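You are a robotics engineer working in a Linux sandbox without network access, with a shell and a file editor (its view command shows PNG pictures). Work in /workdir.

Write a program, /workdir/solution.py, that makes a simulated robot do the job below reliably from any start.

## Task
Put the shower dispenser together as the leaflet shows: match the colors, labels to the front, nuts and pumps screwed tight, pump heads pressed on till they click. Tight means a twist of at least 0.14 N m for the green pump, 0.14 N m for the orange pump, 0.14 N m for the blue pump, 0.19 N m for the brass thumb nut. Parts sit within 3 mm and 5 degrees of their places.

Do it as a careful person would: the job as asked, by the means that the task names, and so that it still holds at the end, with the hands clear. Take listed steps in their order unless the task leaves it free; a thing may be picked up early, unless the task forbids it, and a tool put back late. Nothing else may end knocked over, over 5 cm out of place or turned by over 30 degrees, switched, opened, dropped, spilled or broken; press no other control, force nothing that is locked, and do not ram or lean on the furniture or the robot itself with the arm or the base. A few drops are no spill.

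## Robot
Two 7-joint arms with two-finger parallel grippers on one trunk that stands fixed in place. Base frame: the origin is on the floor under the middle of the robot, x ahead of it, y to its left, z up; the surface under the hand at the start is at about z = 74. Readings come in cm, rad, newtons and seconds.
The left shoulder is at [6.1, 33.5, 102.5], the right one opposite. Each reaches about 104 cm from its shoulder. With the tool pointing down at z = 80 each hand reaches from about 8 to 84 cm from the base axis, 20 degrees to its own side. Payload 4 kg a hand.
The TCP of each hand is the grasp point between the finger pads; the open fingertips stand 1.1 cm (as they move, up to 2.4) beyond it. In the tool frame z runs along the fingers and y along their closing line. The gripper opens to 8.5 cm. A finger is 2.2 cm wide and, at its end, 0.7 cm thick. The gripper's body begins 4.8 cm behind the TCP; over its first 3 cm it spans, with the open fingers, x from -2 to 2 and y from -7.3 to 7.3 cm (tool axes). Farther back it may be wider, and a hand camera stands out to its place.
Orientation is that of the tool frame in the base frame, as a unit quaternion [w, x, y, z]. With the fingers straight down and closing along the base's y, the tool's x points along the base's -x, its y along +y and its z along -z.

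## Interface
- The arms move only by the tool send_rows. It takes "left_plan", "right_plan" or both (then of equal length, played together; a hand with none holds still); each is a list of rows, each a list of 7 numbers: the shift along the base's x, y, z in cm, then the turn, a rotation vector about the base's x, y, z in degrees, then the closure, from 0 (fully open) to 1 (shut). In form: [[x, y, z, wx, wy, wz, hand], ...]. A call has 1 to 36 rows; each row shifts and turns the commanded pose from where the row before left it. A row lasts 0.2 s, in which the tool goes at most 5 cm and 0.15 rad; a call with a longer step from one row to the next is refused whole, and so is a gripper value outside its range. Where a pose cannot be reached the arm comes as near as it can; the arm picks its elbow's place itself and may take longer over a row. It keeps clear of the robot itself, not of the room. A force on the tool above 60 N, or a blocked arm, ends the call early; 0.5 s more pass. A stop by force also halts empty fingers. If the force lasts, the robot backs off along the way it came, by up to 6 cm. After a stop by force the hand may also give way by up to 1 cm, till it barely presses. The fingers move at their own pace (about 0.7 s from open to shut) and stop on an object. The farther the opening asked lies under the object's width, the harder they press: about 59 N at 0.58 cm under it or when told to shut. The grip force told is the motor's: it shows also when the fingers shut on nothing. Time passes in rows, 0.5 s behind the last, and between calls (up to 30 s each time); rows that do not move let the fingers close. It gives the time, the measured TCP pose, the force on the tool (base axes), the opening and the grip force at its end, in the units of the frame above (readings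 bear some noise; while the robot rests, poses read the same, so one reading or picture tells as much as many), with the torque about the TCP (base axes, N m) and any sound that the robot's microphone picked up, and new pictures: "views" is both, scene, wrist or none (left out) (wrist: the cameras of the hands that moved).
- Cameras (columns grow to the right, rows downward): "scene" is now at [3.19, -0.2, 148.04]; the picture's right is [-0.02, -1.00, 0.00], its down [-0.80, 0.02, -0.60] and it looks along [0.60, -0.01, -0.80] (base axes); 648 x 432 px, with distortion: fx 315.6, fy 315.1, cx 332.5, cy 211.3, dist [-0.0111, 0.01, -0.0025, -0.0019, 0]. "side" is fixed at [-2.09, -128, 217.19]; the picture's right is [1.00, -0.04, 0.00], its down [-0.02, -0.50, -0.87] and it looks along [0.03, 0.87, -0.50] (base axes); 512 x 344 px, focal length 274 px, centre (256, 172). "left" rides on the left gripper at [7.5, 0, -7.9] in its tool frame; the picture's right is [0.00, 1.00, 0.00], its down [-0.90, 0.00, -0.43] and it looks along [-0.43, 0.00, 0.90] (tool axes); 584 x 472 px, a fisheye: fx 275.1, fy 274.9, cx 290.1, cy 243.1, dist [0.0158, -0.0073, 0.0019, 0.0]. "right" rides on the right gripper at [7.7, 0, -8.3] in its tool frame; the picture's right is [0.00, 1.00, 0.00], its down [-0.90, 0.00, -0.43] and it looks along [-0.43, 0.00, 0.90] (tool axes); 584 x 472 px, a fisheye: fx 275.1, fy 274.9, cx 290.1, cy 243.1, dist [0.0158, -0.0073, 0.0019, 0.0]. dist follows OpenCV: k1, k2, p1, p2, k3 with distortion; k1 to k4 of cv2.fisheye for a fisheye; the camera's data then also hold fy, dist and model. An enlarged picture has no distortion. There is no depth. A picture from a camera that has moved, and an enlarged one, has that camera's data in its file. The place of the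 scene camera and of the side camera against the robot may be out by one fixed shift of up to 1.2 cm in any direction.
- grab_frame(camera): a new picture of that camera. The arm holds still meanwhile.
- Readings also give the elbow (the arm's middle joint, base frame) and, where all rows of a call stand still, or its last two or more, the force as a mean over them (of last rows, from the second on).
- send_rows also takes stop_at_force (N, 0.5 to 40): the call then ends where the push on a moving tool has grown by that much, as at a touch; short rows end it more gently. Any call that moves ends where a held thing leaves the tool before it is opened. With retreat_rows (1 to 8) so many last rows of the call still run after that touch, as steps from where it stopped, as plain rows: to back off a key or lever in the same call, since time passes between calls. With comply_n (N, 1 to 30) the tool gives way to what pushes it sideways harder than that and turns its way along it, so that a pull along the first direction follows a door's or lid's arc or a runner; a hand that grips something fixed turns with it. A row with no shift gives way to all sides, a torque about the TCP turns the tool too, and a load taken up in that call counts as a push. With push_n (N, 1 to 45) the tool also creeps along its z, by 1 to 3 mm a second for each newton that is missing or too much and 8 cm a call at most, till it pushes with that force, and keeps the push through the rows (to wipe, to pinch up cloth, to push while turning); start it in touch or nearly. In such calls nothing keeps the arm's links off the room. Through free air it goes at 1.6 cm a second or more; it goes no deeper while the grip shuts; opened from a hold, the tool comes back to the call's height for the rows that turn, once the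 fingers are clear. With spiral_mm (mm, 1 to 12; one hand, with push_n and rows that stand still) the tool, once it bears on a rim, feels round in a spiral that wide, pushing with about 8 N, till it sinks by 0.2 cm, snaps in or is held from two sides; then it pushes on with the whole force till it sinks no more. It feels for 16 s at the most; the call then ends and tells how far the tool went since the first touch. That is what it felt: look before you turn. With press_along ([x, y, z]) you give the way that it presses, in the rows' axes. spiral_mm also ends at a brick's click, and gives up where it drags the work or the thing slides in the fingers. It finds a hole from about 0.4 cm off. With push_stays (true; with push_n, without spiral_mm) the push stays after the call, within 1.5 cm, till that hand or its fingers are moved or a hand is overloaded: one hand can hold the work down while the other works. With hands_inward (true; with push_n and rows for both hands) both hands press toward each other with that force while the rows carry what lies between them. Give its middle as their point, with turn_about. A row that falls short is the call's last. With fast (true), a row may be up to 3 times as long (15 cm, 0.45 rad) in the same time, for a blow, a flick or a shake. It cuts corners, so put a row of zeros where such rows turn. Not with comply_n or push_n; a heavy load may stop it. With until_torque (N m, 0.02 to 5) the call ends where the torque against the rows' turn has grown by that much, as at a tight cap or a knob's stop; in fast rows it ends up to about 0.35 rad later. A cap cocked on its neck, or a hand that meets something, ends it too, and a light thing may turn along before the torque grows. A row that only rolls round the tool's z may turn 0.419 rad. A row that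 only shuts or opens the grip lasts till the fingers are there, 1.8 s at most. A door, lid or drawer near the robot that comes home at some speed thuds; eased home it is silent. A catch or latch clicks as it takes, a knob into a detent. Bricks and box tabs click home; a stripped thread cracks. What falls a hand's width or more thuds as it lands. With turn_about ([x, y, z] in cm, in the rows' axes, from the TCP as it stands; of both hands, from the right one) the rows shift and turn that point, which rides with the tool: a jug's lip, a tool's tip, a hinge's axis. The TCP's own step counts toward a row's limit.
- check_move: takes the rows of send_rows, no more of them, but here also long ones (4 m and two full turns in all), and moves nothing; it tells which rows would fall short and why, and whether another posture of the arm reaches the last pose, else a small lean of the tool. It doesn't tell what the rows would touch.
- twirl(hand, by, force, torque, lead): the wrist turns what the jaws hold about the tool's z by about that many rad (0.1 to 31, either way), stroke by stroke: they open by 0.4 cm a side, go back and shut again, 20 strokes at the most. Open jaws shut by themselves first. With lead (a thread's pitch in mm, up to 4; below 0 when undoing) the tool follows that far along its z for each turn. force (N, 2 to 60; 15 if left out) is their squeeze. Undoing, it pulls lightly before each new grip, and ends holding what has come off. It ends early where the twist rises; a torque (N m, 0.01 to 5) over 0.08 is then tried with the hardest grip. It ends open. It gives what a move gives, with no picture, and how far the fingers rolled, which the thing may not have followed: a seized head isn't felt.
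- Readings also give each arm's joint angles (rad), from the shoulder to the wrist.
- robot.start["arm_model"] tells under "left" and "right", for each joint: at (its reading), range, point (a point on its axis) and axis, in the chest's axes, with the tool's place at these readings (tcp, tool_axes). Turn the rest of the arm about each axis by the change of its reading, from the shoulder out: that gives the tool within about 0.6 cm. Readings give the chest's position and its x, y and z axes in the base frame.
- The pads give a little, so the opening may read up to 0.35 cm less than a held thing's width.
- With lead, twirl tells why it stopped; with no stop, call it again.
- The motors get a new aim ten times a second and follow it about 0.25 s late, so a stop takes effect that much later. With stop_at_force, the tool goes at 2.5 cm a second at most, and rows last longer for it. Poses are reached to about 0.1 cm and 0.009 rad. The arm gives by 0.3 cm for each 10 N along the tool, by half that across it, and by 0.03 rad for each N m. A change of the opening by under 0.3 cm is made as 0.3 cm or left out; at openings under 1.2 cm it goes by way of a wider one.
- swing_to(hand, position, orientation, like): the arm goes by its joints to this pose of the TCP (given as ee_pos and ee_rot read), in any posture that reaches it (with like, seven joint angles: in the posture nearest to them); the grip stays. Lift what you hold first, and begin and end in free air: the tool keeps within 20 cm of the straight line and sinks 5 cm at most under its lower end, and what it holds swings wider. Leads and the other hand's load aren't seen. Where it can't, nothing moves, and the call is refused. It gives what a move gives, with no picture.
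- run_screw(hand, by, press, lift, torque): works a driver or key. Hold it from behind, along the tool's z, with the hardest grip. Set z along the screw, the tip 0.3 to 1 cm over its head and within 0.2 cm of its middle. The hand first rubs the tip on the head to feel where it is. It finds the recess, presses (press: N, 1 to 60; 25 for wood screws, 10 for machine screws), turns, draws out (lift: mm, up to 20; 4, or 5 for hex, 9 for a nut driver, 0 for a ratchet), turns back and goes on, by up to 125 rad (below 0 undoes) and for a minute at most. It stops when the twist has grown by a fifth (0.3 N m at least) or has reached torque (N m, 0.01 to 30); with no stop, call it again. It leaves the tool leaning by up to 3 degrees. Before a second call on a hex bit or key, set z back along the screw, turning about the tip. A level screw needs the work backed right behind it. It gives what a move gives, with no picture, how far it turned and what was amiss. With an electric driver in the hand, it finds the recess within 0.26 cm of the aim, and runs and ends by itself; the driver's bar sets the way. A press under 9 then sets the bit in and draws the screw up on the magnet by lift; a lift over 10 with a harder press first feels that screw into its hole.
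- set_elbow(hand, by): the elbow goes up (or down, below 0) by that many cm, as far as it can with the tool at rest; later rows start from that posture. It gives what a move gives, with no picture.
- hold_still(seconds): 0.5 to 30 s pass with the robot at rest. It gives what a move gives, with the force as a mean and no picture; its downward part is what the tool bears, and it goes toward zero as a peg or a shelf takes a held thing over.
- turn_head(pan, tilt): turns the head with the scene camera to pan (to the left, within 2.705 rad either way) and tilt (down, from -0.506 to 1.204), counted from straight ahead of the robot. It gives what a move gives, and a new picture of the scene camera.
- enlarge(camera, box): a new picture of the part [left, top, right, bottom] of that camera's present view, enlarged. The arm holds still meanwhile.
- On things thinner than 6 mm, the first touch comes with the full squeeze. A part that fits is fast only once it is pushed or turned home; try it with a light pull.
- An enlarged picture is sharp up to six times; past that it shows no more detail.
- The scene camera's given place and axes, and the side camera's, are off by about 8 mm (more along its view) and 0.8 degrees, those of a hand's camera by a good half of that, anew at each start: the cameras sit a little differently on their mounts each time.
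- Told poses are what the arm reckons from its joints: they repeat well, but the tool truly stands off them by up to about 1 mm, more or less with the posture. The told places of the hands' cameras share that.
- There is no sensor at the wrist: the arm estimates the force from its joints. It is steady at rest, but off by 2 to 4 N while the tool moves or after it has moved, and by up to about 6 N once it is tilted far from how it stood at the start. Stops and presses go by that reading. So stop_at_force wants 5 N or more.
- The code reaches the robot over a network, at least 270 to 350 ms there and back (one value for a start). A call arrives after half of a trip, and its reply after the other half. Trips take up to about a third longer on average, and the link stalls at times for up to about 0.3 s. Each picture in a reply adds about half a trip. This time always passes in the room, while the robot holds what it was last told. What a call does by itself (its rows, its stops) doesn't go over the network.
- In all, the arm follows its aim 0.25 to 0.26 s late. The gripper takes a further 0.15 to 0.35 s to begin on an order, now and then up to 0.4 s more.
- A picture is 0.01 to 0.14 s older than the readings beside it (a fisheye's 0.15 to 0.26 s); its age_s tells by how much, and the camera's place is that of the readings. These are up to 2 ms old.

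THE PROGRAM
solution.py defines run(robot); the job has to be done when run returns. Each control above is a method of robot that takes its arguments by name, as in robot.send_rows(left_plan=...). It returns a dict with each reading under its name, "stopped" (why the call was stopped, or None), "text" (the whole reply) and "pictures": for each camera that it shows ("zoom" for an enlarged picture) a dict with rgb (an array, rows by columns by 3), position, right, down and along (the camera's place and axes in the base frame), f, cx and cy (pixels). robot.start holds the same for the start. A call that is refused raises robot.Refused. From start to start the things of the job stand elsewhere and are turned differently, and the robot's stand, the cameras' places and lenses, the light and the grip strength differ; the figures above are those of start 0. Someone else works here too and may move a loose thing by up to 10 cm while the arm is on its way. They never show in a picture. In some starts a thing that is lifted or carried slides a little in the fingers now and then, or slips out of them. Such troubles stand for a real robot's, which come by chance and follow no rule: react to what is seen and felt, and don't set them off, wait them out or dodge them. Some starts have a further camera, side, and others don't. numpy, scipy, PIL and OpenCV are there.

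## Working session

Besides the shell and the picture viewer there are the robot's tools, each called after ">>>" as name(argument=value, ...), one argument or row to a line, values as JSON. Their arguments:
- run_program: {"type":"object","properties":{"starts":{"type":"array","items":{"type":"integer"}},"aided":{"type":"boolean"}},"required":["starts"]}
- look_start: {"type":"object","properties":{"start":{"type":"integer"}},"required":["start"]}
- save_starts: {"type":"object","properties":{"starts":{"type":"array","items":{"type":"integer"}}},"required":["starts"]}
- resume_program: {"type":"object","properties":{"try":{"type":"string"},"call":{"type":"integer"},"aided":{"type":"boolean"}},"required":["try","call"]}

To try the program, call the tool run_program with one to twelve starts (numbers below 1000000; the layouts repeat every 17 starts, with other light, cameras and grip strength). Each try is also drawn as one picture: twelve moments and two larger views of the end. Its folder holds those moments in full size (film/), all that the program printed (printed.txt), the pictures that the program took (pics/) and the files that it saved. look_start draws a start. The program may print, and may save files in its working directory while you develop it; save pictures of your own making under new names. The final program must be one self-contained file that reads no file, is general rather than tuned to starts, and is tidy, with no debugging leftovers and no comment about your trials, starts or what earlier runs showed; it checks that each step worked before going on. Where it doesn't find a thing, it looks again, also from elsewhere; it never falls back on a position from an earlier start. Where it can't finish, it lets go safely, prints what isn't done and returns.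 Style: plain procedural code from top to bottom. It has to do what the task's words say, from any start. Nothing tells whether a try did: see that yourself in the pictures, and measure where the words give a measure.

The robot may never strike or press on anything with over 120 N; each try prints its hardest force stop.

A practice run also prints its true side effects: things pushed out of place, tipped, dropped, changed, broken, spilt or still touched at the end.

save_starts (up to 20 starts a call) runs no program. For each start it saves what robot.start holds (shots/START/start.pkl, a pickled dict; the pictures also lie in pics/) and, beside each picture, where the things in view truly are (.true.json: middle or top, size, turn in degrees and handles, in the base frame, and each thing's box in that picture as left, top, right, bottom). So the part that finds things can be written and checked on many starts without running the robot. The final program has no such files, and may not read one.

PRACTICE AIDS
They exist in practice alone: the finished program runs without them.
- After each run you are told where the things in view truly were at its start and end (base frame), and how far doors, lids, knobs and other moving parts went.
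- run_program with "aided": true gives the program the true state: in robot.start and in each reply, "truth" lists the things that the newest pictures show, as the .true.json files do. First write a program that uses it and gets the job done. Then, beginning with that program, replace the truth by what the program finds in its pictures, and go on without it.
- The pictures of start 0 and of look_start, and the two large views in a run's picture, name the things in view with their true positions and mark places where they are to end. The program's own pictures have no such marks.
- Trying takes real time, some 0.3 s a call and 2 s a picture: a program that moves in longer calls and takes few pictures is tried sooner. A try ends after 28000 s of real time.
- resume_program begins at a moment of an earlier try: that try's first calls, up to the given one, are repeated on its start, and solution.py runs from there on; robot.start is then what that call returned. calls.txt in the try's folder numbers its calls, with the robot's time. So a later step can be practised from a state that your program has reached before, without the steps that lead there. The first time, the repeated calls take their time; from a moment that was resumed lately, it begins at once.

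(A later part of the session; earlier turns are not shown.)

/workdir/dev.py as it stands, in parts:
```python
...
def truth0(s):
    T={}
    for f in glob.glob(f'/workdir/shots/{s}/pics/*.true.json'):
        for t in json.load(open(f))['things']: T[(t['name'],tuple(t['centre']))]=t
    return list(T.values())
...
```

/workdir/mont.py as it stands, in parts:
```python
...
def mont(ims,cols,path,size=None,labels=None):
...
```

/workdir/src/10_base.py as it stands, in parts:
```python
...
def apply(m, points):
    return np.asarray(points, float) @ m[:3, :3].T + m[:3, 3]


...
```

```bash
cd /workdir; cat d1.py; echo ------; cat d8.py; echo -----; cat d4.py; echo -----; cat t4.py; cat mont.py; ls runs/005_start0 runs/005_start0/pics; python3 -c "
import json
print(json.dumps(json.load(open('shots/0/pics/000_scene.true.json')))[:3000])"
```

```text
from dev import *
D={}
for s in range(12):
    L={l['name']:l for l in pickle.load(open(f'runs/005_start{s}/log.pkl','rb'))}
    M={}
    for h in ('left','right'):
        M[h],sh=find_mount(make_view(L[h[0]+'g']['pic'],np.eye(4),MOUNT,8.5))
        print(s,h,np.round(difference(M[h],MOUNT)*[1,1,1,57.3,57.3,57.3],2),round(sh,2),end=' | ')
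    print()
    D[s]=dict(M=M,V={n:make_view(l['pic'],rd_pose(l['state'],l['hand']),M[l['hand']],8.5) for n,l in L.items() if n[1]!='g'},T=truth0(s))
pickle.dump(D,open('survey.pkl','wb'))
ims=[]
for s,n in ((3,'r1'),(8,'l2'),(11,'r3')):
    v=D[s]['V'][n]; im=overlay(v,[(SHAPES[k],m) for k,c,m in map(tpose,D[s]['T']) if k in SHAPES],crop=False)
    im[cv2.resize(v['free'],im.shape[1::-1],interpolation=0)<100]+=np.uint8([0,0,60]); ims.append(im)
mont(ims,3,'pics/A.png')
------
from dev import *
import sys
D=pickle.load(open('survey.pkl','rb'))
kinds=sys.argv[1].split(',')
for s in D:
    if s in(1,9): continue
    V=list(D[s]['V'].values()); T=list(map(tpose,D[s]['T']))
    for k in kinds:
        for c in (COLOURS if k in('bottle','pump') else [None]):
            t=time.time(); tr=[m for kk,cc,m in T if kk==k and cc==c]
            R=search(SHAPES[k],pose((0,0,TABLE+10*(k=='pump'))),SYMMETRY[k],c or TINTS[k],V,TABLE_TOP,max(len(tr),1)+2); t=time.time()-t
            o=[]
            for sc,m in R:
                m2,sh=fit(SHAPES[k],m,V,(.5,.5,.02,.05,.05,5 if SYMMETRY[k] else .01),.5)
                e=[(np.linalg.norm(m2[:2,3]-q[:2,3]),wrap(yaw_of(m2)-yaw_of(q),SYMMETRY[k] or .1)) for q in tr] or [(99,0)]
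                e=min(e); o.append(f'{sc:.2f}/{sh:.2f} '+(f'[{e[0]:.2f} {e[1]:.1f}]' if e[0]<3 else f'x({m2[0,3]:.0f},{m2[1,3]:.0f})'))
            print(s,k,c or '',f'{t:.1f}s',' '.join(o),flush=True)
-----
from dev import *
D=pickle.load(open('survey.pkl','rb'))
def things(T): return [(k,m) for k,c,m in map(tpose,T) if k in SHAPES]
sets={}
for s in D:
    if s in(1,9): continue
    for n,v in D[s]['V'].items():
        h='left' if n[0]=='l' else 'right'
        sets.setdefault('survey_'+h,[]).append((v,v['camera']@inverse(D[s]['M'][h]),D[s]['M'][h],things(D[s]['T']),s))
for r in ('006','007','008','009'):
    for l in pickle.load(open(f'runs/{r}_start0/log.pkl','rb')):
        h=l['hand']; tool=rd_pose(l['state'],h); M=D[0]['M'][h]
        v=make_view(l['pic'],tool,M,l['state'][h+'_finger_gap'])
        sets.setdefault('close_'+h,[]).append((v,tool,M,things(l['truth']),r))
pickle.dump(sets,open('sets.pkl','wb'))
def solve(items,verbose=True):
    d=np.zeros(6)
    for reach in (0.35,0.25,0.15):
        A=[];b=[];W=[]
        for v,tool,M,T,_ in items:
            v['camera']=tool@nudge(M,d); oth=[(SHAPES[k],m) for k,m in T]
            for i,(k,m) in enumerate(T):
                if not in_sight(v,apply(m,[[0,0,1]]))[0]: continue
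                P,Tn=edges_in_view(v,SHAPES[k],m,[o for j,o in enumerate(oth) if j!=i and np.linalg.norm(o[1][:2,3]-m[:2,3])<20])
                if len(P)<8: continue
                P=apply(m,P); pc=v['f']/np.median(np.linalg.norm(P-v['camera'][:3,3],axis=1))
                off,st,sh=match_edges(v,P,Tn@m[:3,:3].T,max(2.5,reach*pc))
                sh=sh@tool[:3,:3]; Pl=(P-v['camera'][:3,3])@tool[:3,:3]
                A.append(-np.c_[sh,np.cross(Pl,sh)]/pc); b.append(off/pc); W.append((st>4)*min(1,60/len(P)))
        A,b,W=np.vstack(A),np.concatenate(b),np.concatenate(W); s=np.zeros(6)
        for _ in range(8):
            w=W/(1+((b-A@s)/0.12)**2); s=np.linalg.solve((A.T*w)@A,(A.T*w)@b)
        d+=s
    return d*[1,1,1,57.3,57.3,57.3],np.median(np.abs(b-A@s)[W>0])
for k,items in sets.items():
    d,r=solve(items); print(k,len(items),d.round(3),r.round(3))
-----

def tell(*names):
    note([ (t['name'][:9],t['centre'],t['yaw'],t['tilt'],t['foot_top_z']) for t in PICS[-1]['truth'] if t['name'].endswith(names)])
def run(robot):
    begin(robot)
    h='right'; H=pose((58.2,4.0,74),93)
    move(h,tool_pose((56,10,95),73))
    r=robot.check_move(right_plan=[[10,10,0,0,0,0,0],[-10,-10,0,0,0,-100,0]]); note({k:v for k,v in r.items() if k!='pictures'})
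    r=robot.check_move(right_plan=[[-10,-10,0,0,0,100,0]]); note({k:v for k,v in r.items() if k!='pictures'})
    for k,xy in enumerate([(67.9,-37.6),(68.2,-27.2)]):
        state['grip'][h]=closure(4.6)
        G=tool_pose((*xy,86.7),88); P=tool_pose(apply(H,(6.2*(k-1),0,14+2.7)),150)
        travel(h,raised(G,5),97); shot(h,'pump_pre'); move(h,G,step=2); set_grip(h,0); 
        A=leaned(h,raised(P,8.6),10.5)
        move(h,at_height(G,100),A,unwind=1); shot(h,'pump_over')
        move(h,leaned(h,raised(P,6),8),leaned(h,raised(P,3),5),raised(P,0.5),step=1.5)
        move(h,raised(state['aim'][h],-2.6),step=0.5,stop_at_force=6)
        send(h,[[0,0,0,0,0,-22,1]]*5,push_n=6)
        set_grip(h,4.6); move(h,raised(state['aim'][h],7)); shot(h,'pump_in'); tell('pump')
    tops=[t for t in PICS[-1]['truth'] if t['name'].endswith('pump') and t['centre'][0]<62]
    for k,(xy,y,y2) in enumerate([((44.05,-11.79),-152,3),((48.6,-30.21),4,183)]):
        t=[t for t in tops if t['name'].startswith(('green','orange')[k])][0]
        state['grip'][h]=closure(4.0)
        G=tool_pose((*xy,76.7),y); P=tool_pose((t['centre'][0]+0.2*k,t['centre'][1],t['foot_top_z'][1]+2.7),y2)
        travel(h,raised(G,5),97); shot(h,'head_pre'); move(h,G,step=2.5); set_grip(h,0); move(h,raised(G,4)); shot(h,'head_held')
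        travel(h,raised(P,0.6),98); shot(h,'head_over'); tell('head')
        move(h,raised(state['aim'][h],-2.2),step=0.5,stop_at_force=6); shot(h,'head_down'); tell('head','pump')
        if k==0:
            for f in (10,16,22,30,40):
                r=send(h,[[0,0,0,0,0,0,1]]*5,push_n=f)
                if 'click' in r['text']: break
        else: r=send(h,[[0,0,0,0,0,0,1]]*3,push_n=40,spiral_mm=3)
        open('texts.txt','a').write(r['text'])
        shot(h,'head_pressed'); tell('head','pump')
        for i in range(3): send(h,[[0,0,0.12,0,0,0,1],[0,0,0,0,0,0,1],[0,0,0,0,0,0,1]])
        set_grip(h,4.0); move(h,raised(state['aim'][h],6)); shot(h,'head_on'); tell('head','pump')
import cv2, numpy as np
def mont(ims,cols,path,size=None,labels=None):
    out=[]
    for k,i in enumerate(ims):
        i=np.ascontiguousarray(i)
        if i.ndim==2: i=np.dstack([i]*3)
        if size: i=cv2.resize(i,(size,int(size*i.shape[0]/i.shape[1])),interpolation=cv2.INTER_AREA if size<i.shape[1] else cv2.INTER_CUBIC)
        if labels: i=i.copy(); cv2.putText(i,str(labels[k]),(4,16),0,0.55,(255,0,255),2)
        out.append(i)
    H=max(i.shape[0] for i in out); W=max(i.shape[1] for i in out)
    out=[np.pad(i,((0,H-i.shape[0]),(0,W-i.shape[1]),(0,0))) for i in out]
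    while len(out)%cols: out.append(np.zeros_like(out[0]))
    m=np.vstack([np.hstack(out[r:r+cols]) for r in range(0,len(out),cols)])
    cv2.imwrite(path,m[...,::-1])
runs/005_start0:
calls.txt
film
film.png
log.pkl
pics
printed.txt
solution.py

runs/005_start0/pics:
000_left.json
000_left.png
000_right.json
000_right.png
000_scene.json
000_scene.png
000_side.json
000_side.png
002_zoom.json
002_zoom.png
003_zoom.json
003_zoom.png
004_zoom.json
004_zoom.png
005_zoom.json
005_zoom.png
008_zoom.json
008_zoom.png
009_zoom.json
009_zoom.png
012_zoom.json
012_zoom.png
{"time_s": 0.0, "things": [{"name": "dispenser holder", "centre": [58.2, 4.0, 80.6], "size": [25.6, 7.2, 13.2], "yaw": 93.0, "tilt": 0, "foot_top_z": [74.0, 87.2], "box": [263, 179, 357, 225]}, {"name": "green shampoo bottle", "centre": [48.0, -1.1, 80.6], "size": [4.8, 4.8, 13.2], "yaw": 38.0, "tilt": 0, "foot_top_z": [74.0, 87.2], "box": [317, 210, 342, 253]}, {"name": "orange conditioner bottle", "centre": [57.6, 27.9, 80.6], "size": [4.8, 4.8, 13.2], "yaw": 136.0, "tilt": 0, "foot_top_z": [74.0, 87.2], "box": [207, 181, 238, 223]}, {"name": "blue body wash bottle", "centre": [68.0, 29.8, 80.6], "size": [4.8, 4.8, 13.2], "yaw": 103.0, "tilt": 0, "foot_top_z": [74.0, 87.2], "box": [210, 152, 236, 192]}, {"name": "lock bar", "centre": [44.9, 27.4, 74.4], "size": [25.6, 4.4, 0.9], "yaw": 113.0, "tilt": 0, "foot_top_z": [74.0, 74.9], "box": [166, 229, 270, 279]}, {"name": "green pump", "centre": [67.9, -37.6, 82.1], "size": [3.2, 3.2, 11.9], "yaw": -92.0, "tilt": 0, "foot_top_z": [76.2, 88.1], "box": [447, 153, 464, 183]}, {"name": "pump head", "centre": [42.9, -12.4, 74.9], "size": [2.4, 5.0, 1.8], "yaw": -62.0, "tilt": 0, "foot_top_z": [74.0, 75.8], "box": [366, 248, 379, 265]}, {"name": "orange pump", "centre":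 [68.2, -27.2, 82.1], "size": [3.2, 3.2, 11.9], "yaw": -92.0, "tilt": 0, "foot_top_z": [76.2, 88.1], "box": [413, 153, 423, 182]}, {"name": "pump head", "centre": [47.3, -30.3, 74.9], "size": [2.4, 5.0, 1.8], "yaw": -86.0, "tilt": 0, "foot_top_z": [74.0, 75.8], "box": [431, 233, 441, 250]}, {"name": "blue pump", "centre": [68.0, -32.4, 82.1], "size": [3.2, 3.2, 11.9], "yaw": -92.0, "tilt": 0, "foot_top_z": [76.2, 88.1], "box": [430, 153, 446, 183]}, {"name": "pump head", "centre": [47.4, -36.0, 74.9], "size": [2.4, 5.0, 1.8], "yaw": -86.0, "tilt": 0, "foot_top_z": [74.0, 75.8], "box": [451, 233, 463, 249]}, {"name": "brass thumb nut", "centre": [49.0, -13.2, 74.7], "size": [2.6, 2.5, 1.5], "yaw": -20.0, "tilt": 0, "foot_top_z": [74.0, 75.5], "box": [369, 233, 379, 243]}, {"name": "brass thumb nut", "centre": [41.6, -20.5, 74.7], "size": [2.6, 2.5, 1.5], "yaw": -107.0, "tilt": 0, "foot_top_z": [74.0, 75.5], "box": [399, 257, 410, 267]}, {"name": "shower dispenser leaflet", "centre": [80.2, 1.2, 87.3], "size": [42.0, 19.3, 26.5], "yaw": -92.0, "tilt": 0, "foot_top_z": [74.0, 100.5], "box": [252, 74, 397, 182]}, {"name": "pump drying stand", "centre": [68.0, -32.4, 79.0], "size": [17.0, 7.0, 10.0], "yaw": -92.0, "tilt": 0, "foot_top_z": [74.0, 84.0], "box": [401, 158, 469, 196]}]}
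```

View /workdir/start0/pics/000_scene.png

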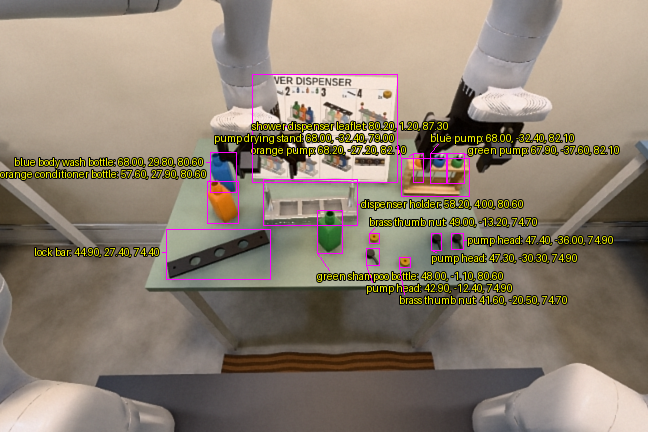

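```bash
cd /workdir; cat runs/005_start0/solution.py | tail -40; cat > /tmp/a.py <<'E'
import sys; sys.path.insert(0,'/workdir')
from dev import *
D=pickle.load(open('survey.pkl','rb'))
s=int(sys.argv[1])
print({n:(v['rgb'].shape,round(v['f']),v['camera'][:3,3].round(1).tolist(),v['camera'][:3,2].round(2).tolist()) for n,v in D[s]['V'].items()})
mont([v['rgb'] for v in D[s]['V'].values()],3,'pics/A.png',size=600,labels=list(D[s]['V']))
E
python3 /tmp/a.py 3
```

```text
    return np.array(r[h+'_ee_pos']), Rot.from_quat([q[1],q[2],q[3],q[0]])
def rows_to(p0,R0,p1,R1,g,step=4.5,rs=0.14):
    d=np.array(p1)-p0; w=(R1*R0.inv()).as_rotvec()
    n=int(max(1,np.ceil(np.linalg.norm(d)/step),np.ceil(np.linalg.norm(w)/rs)))
    return [[*(d/n),*np.degrees(w/n),g]]*n
def go(robot,h,p,R,g=0,**k):
    p0,R0=pose(h)
    rows=[[float(v) for v in r] for r in rows_to(p0,R0,p,R,g)]
    for i in range(0,len(rows),36):
        r=upd(robot.send_rows(**{h+'_plan':rows[i:i+36]},**k))
    return r
def yawR(deg,tilt=0): return Rot.from_euler('z',deg,degrees=True)*Rot.from_euler('y',-tilt,degrees=True)*DOWN
import pickle
LOG=[]
def shot(robot,h,name,box):
    t=time.time()
    r=robot.enlarge(camera=h,box=box)
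    LOG.append(dict(name=name,hand=h,pic=r['pictures']['zoom'],state={k:v for k,v in S['r'].items() if k not in('pictures','text')}))
    print('pic',name,round(time.time()-t,1))
def plan(h,p,yaw,n):
    p0,y0=S[h]; S[h]=(np.array(p,float),yaw)
    return [[*map(float,(np.array(p)-p0)/n),0,0,(yaw-y0)/n,0]]*n
def both(robot,l,r):
    n=int(max(np.ceil(max(np.linalg.norm(np.array(t[0])-S[h][0])/4.8,abs(t[1]-S[h][1])/8.4)) for h,t in (('left',l),('right',r))))
    t=time.time()
    q=upd(robot.send_rows(left_plan=plan('left',*l,n),right_plan=plan('right',*r,n)))
    print('move',n,round(time.time()-t,1),q['time'],q['left_ee_pos'],q['right_ee_pos'],q['left_joint angles'],q['right_joint angles'],q['stopped'])
def run(robot):
    print('start',time.time())
    upd(robot.start)
    for h in ('left','right'): S[h]=(pose(h)[0],0)
    W=[130,30,450,350]; G=[120,250,460,460]
    both(robot,([48,28,108],15),([48,-24,108],-15))
    for h in ('left','right'): shot(robot,h,h[0]+'1',W); shot(robot,h,h[0]+'g',G)
    both(robot,([60,34,108],-10+270),([60,-8,108],-170))
    for h in ('left','right'): shot(robot,h,h[0]+'2',W)
    both(robot,([55,38,108],180),([50,0,108],-40))
    shot(robot,'right','r3',W)
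    pickle.dump(LOG,open('log.pkl','wb'))
    print('end',time.time())
{'l1': ((584, 584, 3), 341, [40.3, 25.9, 116.4], [0.42, 0.11, -0.9]), 'r1': ((584, 584, 3), 341, [41.0, -21.6, 115.6], [0.41, -0.11, -0.9]), 'l2': ((584, 584, 3), 341, [61.4, 41.9, 116.5], [-0.07, -0.43, -0.9]), 'r2': ((584, 584, 3), 341, [67.3, -7.3, 115.6], [-0.42, -0.08, -0.9]), 'r3': ((584, 584, 3), 341, [44.7, 5.0, 115.5], [0.33, -0.27, -0.9])}
```

View /workdir/pics/A.png

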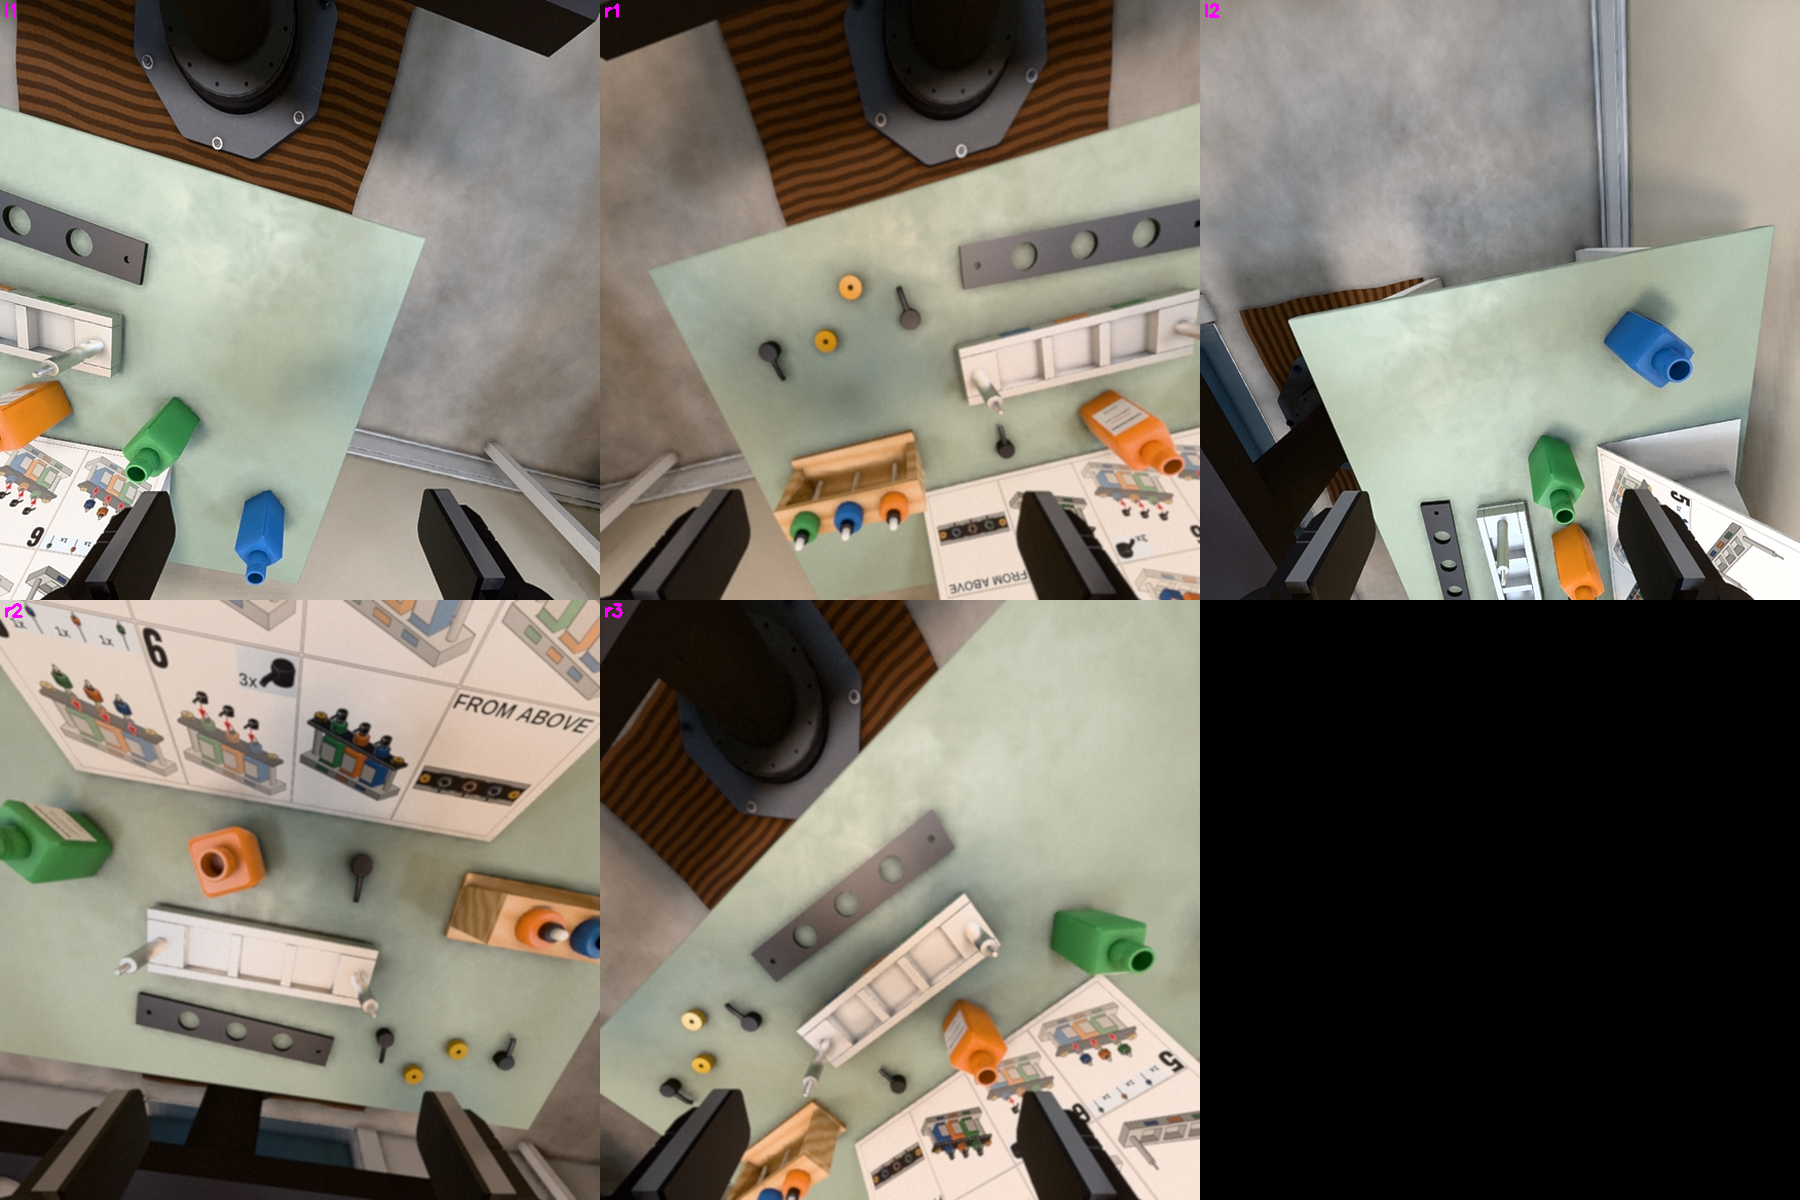

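```bash
cd /workdir; cat > maps.py <<'E'
from dev import *
COL={'green':(0,170,0),'orange':(255,130,0),'blue':(0,90,255),None:(60,60,60)}
def px(p,S=4): return np.int32(np.c_[(55-p[:,1])*S,(98-p[:,0])*S])
def draw(T,S=4):
    im=np.full((68*S,110*S,3),235,np.uint8)
    for y in (33.5,-33.5): cv2.circle(im,tuple(px(np.array([[6.1,y]]),S)[0]),int(70*S),(200,200,255),1)
    for k,c,m in T:
        P=px(apply(m,SHAPES[k]['points']),S); col=COL[c] if k!='nut' else (200,160,0)
        for p in P: im[np.clip(p[1],0,im.shape[0]-1),np.clip(p[0],0,im.shape[1]-1)]=col
        if k in('bottle','holder'): q=px(apply(m,[[0,0,0],[0,-6,0]]),S); cv2.line(im,tuple(q[0]),tuple(q[1]),(255,0,0),1)
    return im
if __name__=='__main__':
    mont([draw(list(map(tpose,truth0(s)))) for s in range(17)],4,'pics/A.png',labels=list(range(17)))
E
python3 maps.py
```

```text
(no output)
```

View /workdir/pics/A.png

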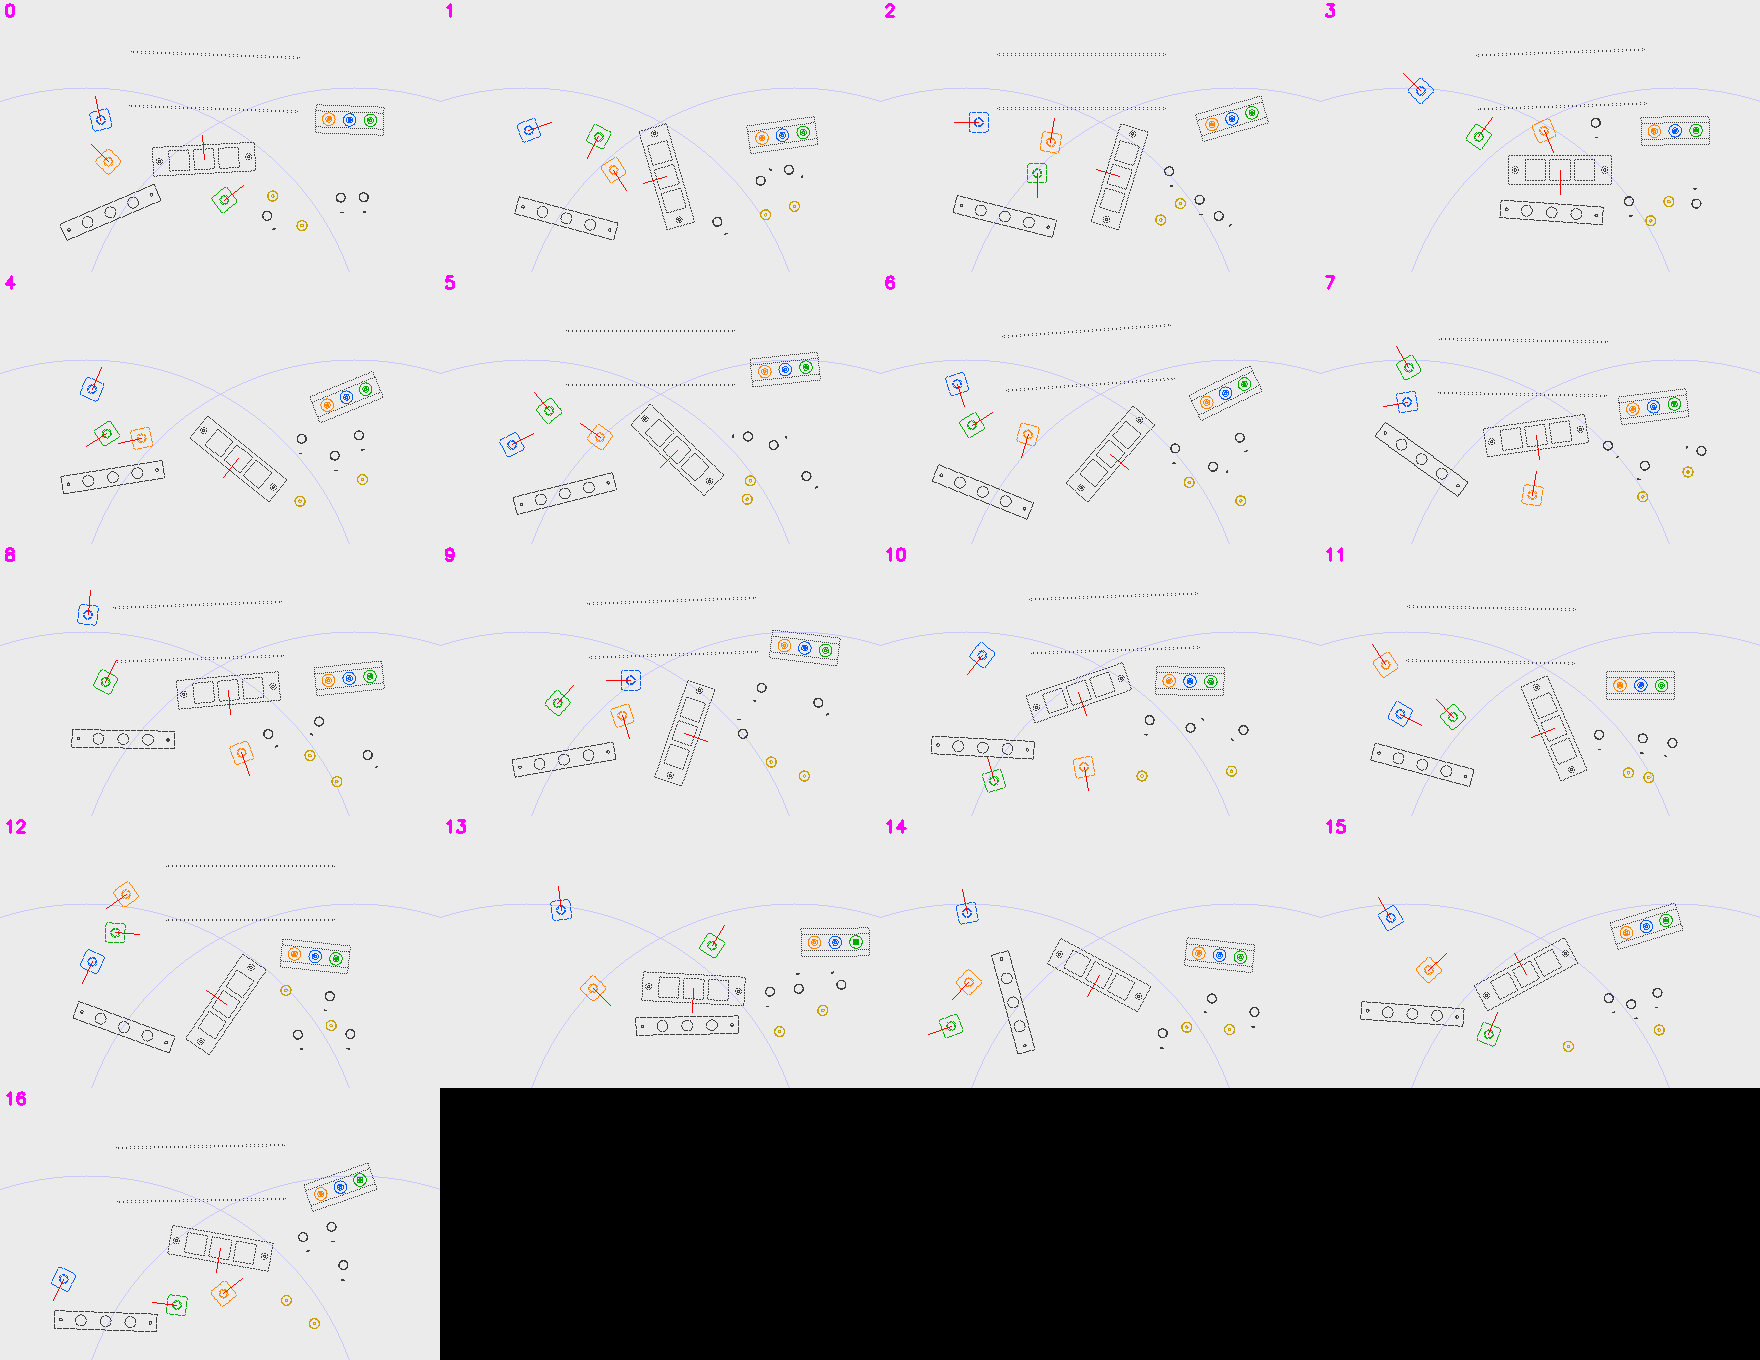

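```bash
cd /workdir; python3 - <<'E'
from dev import *
st=pickle.load(open('shots/0/start.pkl','rb'))
print(st['arm_model']['right']['range'])
ims=[cv2.imread(f'shots/{s}/pics/000_scene.png')[40:330,120:540,::-1] for s in (1,4,13,14,15,9)]
mont(ims,3,'pics/A.png',size=600,labels=[1,4,13,14,15,9])
E
grep -v "err" runs/009_start0/log.txt | tail -42 | cut -c1-260
```

```text
[[-3.05433, 3.05433], [-2.19911, 2.19911], [-3.05433, 3.05433], [0.03491, 2.53073], [-3.05433, 3.05433], [-2.04204, 2.04204], [-3.05433, 3.05433]]
23 send_rows r {'n': 1, 'sum': [0.0, 0.0, 0.0, 0.0, 0.0, 0.0]} t 285.5 real 9 p [58.2, 3.99, 89.56] yaw 40.35 lean 0.11 F [-0.1, 2.3, 0.6] T [-0.33, -0.05, -0.06] gap 4.55 0.1 j7 -2.894  
24 send_rows r {'n': 2, 'sum': [0.0, 0.0, 7.0, 0.0, 0.0, 0.0]} t 286.7 real 3 p [58.16, 3.98, 96.19] yaw 39.88 lean 0.58 F [0.2, 1.9, -0.9] T [-0.21, -0.02, -0.07] gap 4.55 0.0 j7 -2.929  
[('green pum', [58.6, -2.1, 85.4], -139.0, 0, [79.4, 91.3]), ('orange pu', [58.2, 4.0, 85.4], -140.0, 0, [79.4, 91.3]), ('blue pump', [68.0, -32.4, 82.1], -92.0, 0, [76.2, 88.1])]
26 send_rows r {'n': 26, 'sum': [-14.16, -15.79, -14.86, -0.02, 0.08, 167.65]} t 293.4 real 17 p [44.06, -11.79, 81.29] yaw -152.34 lean 0.26 F [0.4, 2.3, 1.4] T [-0.32, 0.12, -0.2] gap 4.09 0.1 j7 -0.187  
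28 send_rows r {'n': 2, 'sum': [0.0, 0.0, -5.0, 0.0, -0.0, -0.0]} t 295.2 real 5 p [44.08, -11.81, 76.33] yaw -152.34 lean 0.26 F [1.0, 1.0, 2.6] T [-0.14, 0.18, 0.01] gap 4.09 0.1 j7 -0.208  
29 send_rows r {'n': 1, 'sum': [0.0, 0.0, 0.0, 0.0, 0.0, 0.0]} t 296.9 real 6 p [44.12, -11.82, 76.38] yaw -152.34 lean 0.26 F [0.3, 1.1, 3.2] T [-0.37, -0.08, -0.02] gap 2.36 59.6 j7 -0.208  
30 send_rows r {'n': 1, 'sum': [0.0, 0.0, 4.0, 0.0, -0.0, 0.0]} t 298.1 real 5 p [44.15, -11.79, 80.41] yaw -152.34 lean 0.34 F [-1.2, 1.9, 0.6] T [-0.33, -0.26, -0.13] gap 2.36 59.1 j7 -0.188  
32 send_rows r {'n': 25, 'sum': [14.55, 9.69, 13.9, -0.0, 0.0, 155.0]} t 304.4 real 26 p [58.72, -2.16, 94.35] yaw 2.75 lean 0.41 F [0.5, 2.3, 0.7] T [-0.31, 0.09, -0.18] gap 2.36 58.5 j7 2.335  
[('pump head', [60.0, -2.1, 92.7], 91.0, 0, [91.8, 93.7])]
34 send_rows r {'stop_at_force': 6, 'n': 5, 'sum': [0.0, 0.0, -2.2, 0.0, 0.0, 0.0]} t 306.5 real 9 p [58.65, -2.09, 93.46] yaw 2.75 lean 0.36 F [0.5, 1.4, 1.2] T [-0.19, 0.11, -0.24] gap 2.36 58.8 j7 2.328 STOP stopped in row 4 (right hand): the force on the t
[('green pum', [58.7, -2.1, 85.4], -138.0, 0, [79.4, 91.3]), ('pump head', [60.0, -2.1, 91.9], 91.0, 2, [90.9, 92.9]), ('orange pu', [58.2, 4.0, 85.4], -140.0, 0, [79.4, 91.3]), ('blue pump', [68.0, -32.4, 82.1], -92.0, 0, [76.2, 88.1])]
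36 send_rows r {'push_n': 10, 'n': 5, 'sum': [0, 0, 0, 0, 0, 0]} t 308.9 real 10 p [58.69, -2.12, 93.37] yaw 2.75 lean 0.47 F [-2.2, 1.3, 9.3] T [-0.29, -0.04, -0.29] gap 2.36 58.5 j7 2.325  
37 send_rows r {'push_n': 16, 'n': 5, 'sum': [0, 0, 0, 0, 0, 0]} t 310.7 real 10 p [58.76, -2.09, 93.2] yaw 2.75 lean 0.47 F [-2.8, 0.4, 15.2] T [-0.28, 0.03, -0.28] gap 2.36 58.3 j7 2.323  
38 send_rows r {'push_n': 22, 'n': 5, 'sum': [0, 0, 0, 0, 0, 0]} t 312.6 real 10 p [58.72, -2.06, 93.09] yaw 2.64 lean 0.8 F [-2.5, -0.4, 20.9] T [-0.21, 0.18, -0.26] gap 2.36 58.9 j7 2.32  
39 send_rows r {'push_n': 30, 'n': 5, 'sum': [0, 0, 0, 0, 0, 0]} t 314.4 real 10 p [58.76, -2.01, 93.03] yaw 2.75 lean 1.15 F [-4.1, -1.6, 30.1] T [-0.31, 0.15, -0.23] gap 2.36 59.1 j7 2.316  
40 send_rows r {'push_n': 40, 'n': 5, 'sum': [0, 0, 0, 0, 0, 0]} t 316.2 real 13 p [58.86, -1.97, 92.45] yaw 2.64 lean 1.51 F [-6.2, -2.7, 38.6] T [-0.4, -0.16, -0.2] gap 2.36 58.9 j7 2.309  
      {'heard': 'snap'}
[('green pum', [58.8, -2.0, 85.4], -138.0, 1, [79.4, 91.3]), ('pump head', [60.2, -1.9, 91.1], 91.0, 1, [90.1, 92.1]), ('orange pu', [58.2, 4.0, 85.4], -140.0, 0, [79.4, 91.3]), ('blue pump', [68.0, -32.4, 82.1], -92.0, 0, [76.2, 88.1])]
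42 send_rows r {'n': 3, 'sum': [0.0, 0.0, 0.12, 0.0, 0.0, 0.0]} t 318.2 real 14 p [58.88, -2.0, 92.44] yaw 2.52 lean 1.31 F [-4.3, -1.1, 36.1] T [-0.43, -0.12, -0.18] gap 2.36 58.9 j7 2.313  
43 send_rows r {'n': 3, 'sum': [0.0, 0.0, 0.12, 0.0, 0.0, 0.0]} t 319.7 real 10 p [58.89, -1.99, 92.44] yaw 2.52 lean 1.2 F [-4.4, -1.1, 34.9] T [-0.42, -0.15, -0.19] gap 2.36 58.9 j7 2.313  
44 send_rows r {'n': 3, 'sum': [0.0, 0.0, 0.12, 0.0, 0.0, 0.0]} t 321.1 real 10 p [58.89, -1.99, 92.44] yaw 2.52 lean 1.2 F [-4.3, -1.2, 33.5] T [-0.37, -0.18, -0.2] gap 2.36 58.4 j7 2.313  
45 send_rows r {'n': 1, 'sum': [0.0, 0.0, 0.0, 0.0, 0.0, 0.0]} t 323.4 real 13 p [58.9, -2.0, 92.5] yaw 2.52 lean 1.2 F [-0.3, 0.6, 1.5] T [-0.15, -0.14, -0.25] gap 4.0 0.1 j7 2.314  
46 send_rows r {'n': 2, 'sum': [0.0, 0.0, 6.0, 0.0, 0.0, 0.0]} t 324.7 real 2 p [58.68, -2.23, 96.04] yaw 2.52 lean 0.16 F [0.4, 1.8, 0.6] T [-0.33, 0.07, 0.01] gap 4.0 0.1 j7 2.347  
[('green pum', [58.6, -2.1, 85.4], -138.0, 0, [79.4, 91.3]), ('pump head', [59.9, -2.1, 91.1], 91.0, 0, [90.2, 92.0]), ('orange pu', [58.2, 4.0, 85.4], -140.0, 0, [79.4, 91.3]), ('blue pump', [68.0, -32.4, 82.1], -92.0, 0, [76.2, 88.1])]
48 send_rows r {'n': 11, 'sum': [-10.26, -28.24, -17.11, -0.28, 1.48, 1.36]} t 328.2 real 8 p [48.4, -30.44, 78.89] yaw 4.36 lean 1.67 F [-0.8, 0.4, 1.4] T [-0.14, -0.19, -0.04] gap 4.0 0.3 j7 2.491  
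50 send_rows r {'n': 2, 'sum': [0.0, 0.0, -5.0, -0.0, -0.0, -0.0]} t 330.7 real 7 p [48.42, -30.05, 76.32] yaw 4.47 lean 0.34 F [-14.1, 2.9, 55.1] T [0.16, -0.03, 0.06] gap 3.2 8.8 j7 2.433  
51 send_rows r {'n': 1, 'sum': [0.0, 0.0, 0.0, 0.0, 0.0, 0.0]} t 333.4 real 10 p [48.51, -29.81, 76.39] yaw 4.7 lean 0.34 F [-13.1, 7.3, 53.0] T [-0.18, -0.13, -0.11] gap 2.36 57.6 j7 2.435  
52 send_rows r {'n': 1, 'sum': [0.0, 0.0, 4.0, 0.0, 0.0, 0.0]} t 334.4 real 5 p [48.35, -30.39, 77.91] yaw 4.24 lean 1.45 F [0.3, 1.4, -0.9] T [-0.25, 0.18, -0.13] gap 2.36 56.7 j7 2.468  
54 send_rows r {'n': 28, 'sum': [9.8, 34.21, 13.9, 0.0, -0.0, -181.0]} t 341.4 real 31 p [58.35, 4.0, 92.82] yaw -176.79 lean 2.21 F [-2.2, 0.8, 14.7] T [-0.34, -0.03, -0.14] gap 2.36 55.6 j7 -0.588  
[('pump head', [59.9, -2.1, 91.1], 91.0, 0, [90.2, 92.0]), ('pump head', [59.6, 4.1, 91.4], 96.0, 2, [90.4, 92.4])]
56 send_rows r {'stop_at_force': 6, 'n': 5, 'sum': [0.0, 0.0, -2.2, 0.0, 0.0, 0.0]} t 343.3 real 13 p [58.35, 3.94, 92.63] yaw -177.02 lean 2.21 F [-0.4, 1.3, 4.4] T [-0.24, 0.13, -0.19] gap 2.36 56.4 j7 -0.592 STOP stopped in row 3 (right hand): the force on 
      {'heard': 'snap'}
[('green pum', [58.6, -2.1, 85.4], -138.0, 0, [79.4, 91.3]), ('pump head', [59.9, -2.1, 91.1], 91.0, 0, [90.2, 92.0]), ('orange pu', [58.4, 3.9, 85.4], -138.0, 0, [79.4, 91.3]), ('pump head', [59.6, 4.1, 91.2], 96.0, 2, [90.2, 92.2]), ('blue pump', [68.0, -32.
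58 send_rows r {'push_n': 40, 'spiral_mm': 3, 'n': 3, 'sum': [0, 0, 0, 0, 0, 0]} t 361.3 real 170 p [58.59, 3.95, 92.64] yaw -177.82 lean 2.11 F [-3.1, 3.6, 8.9] T [-0.68, 0.06, -0.11] gap 2.36 56.5 j7 -0.602  
      {'the right tool went since the first touch': [0.23, -0.01, 0.01]}
[('green pum', [58.6, -2.1, 85.4], -138.0, 0, [79.4, 91.3]), ('pump head', [59.9, -2.1, 91.1], 91.0, 0, [90.2, 92.0]), ('orange pu', [58.5, 4.0, 85.4], -138.0, 1, [79.4, 91.4]), ('pump head', [59.9, 4.1, 91.1], 95.0, 1, [90.2, 92.1]), ('blue pump', [68.0, -32.
60 send_rows r {'n': 3, 'sum': [0.0, 0.0, 0.12, 0.0, 0.0, 0.0]} t 363.2 real 16 p [58.66, 3.82, 92.64] yaw -176.9 lean 1.9 F [-1.0, 3.5, 7.2] T [-0.54, 0.17, -0.16] gap 2.36 56.6 j7 -0.581  
61 send_rows r {'n': 3, 'sum': [0.0, 0.0, 0.12, 0.0, 0.0, 0.0]} t 364.7 real 13 p [58.64, 3.85, 92.64] yaw -176.9 lean 1.92 F [-0.1, 3.4, 5.8] T [-0.65, 0.15, -0.17] gap 2.36 56.8 j7 -0.585  
62 send_rows r {'n': 3, 'sum': [0.0, 0.0, 0.12, 0.0, 0.0, 0.0]} t 366.1 real 13 p [58.63, 3.79, 92.65] yaw -176.9 lean 1.92 F [-0.6, 3.8, 5.0] T [-0.63, 0.09, -0.17] gap 2.36 57.1 j7 -0.583  
63 send_rows r {'n': 1, 'sum': [0.0, 0.0, 0.0, 0.0, 0.0, 0.0]} t 368.0 real 14 p [58.63, 3.78, 92.65] yaw -176.9 lean 1.92 F [0.5, 2.6, 0.4] T [-0.63, 0.1, -0.14] gap 4.0 0.0 j7 -0.583  
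64 send_rows r {'n': 2, 'sum': [0.0, 0.0, 6.0, 0.0, 0.0, 0.0]} t 369.2 real 5 p [58.58, 3.68, 98.46] yaw -176.91 lean 1.81 F [-0.1, 1.1, 0.1] T [-0.19, -0.09, -0.16] gap 4.0 0.0 j7 -0.576  
[('green pum', [58.6, -2.1, 85.4], -138.0, 0, [79.4, 91.3]), ('pump head', [59.9, -2.1, 91.1], 91.0, 0, [90.2, 92.0]), ('orange pu', [58.2, 4.0, 85.4], -138.0, 0, [79.4, 91.3]), ('pump head', [59.5, 4.1, 91.1], 96.0, 1, [90.2, 92.1]), ('blue pump', [68.0, -32.
```

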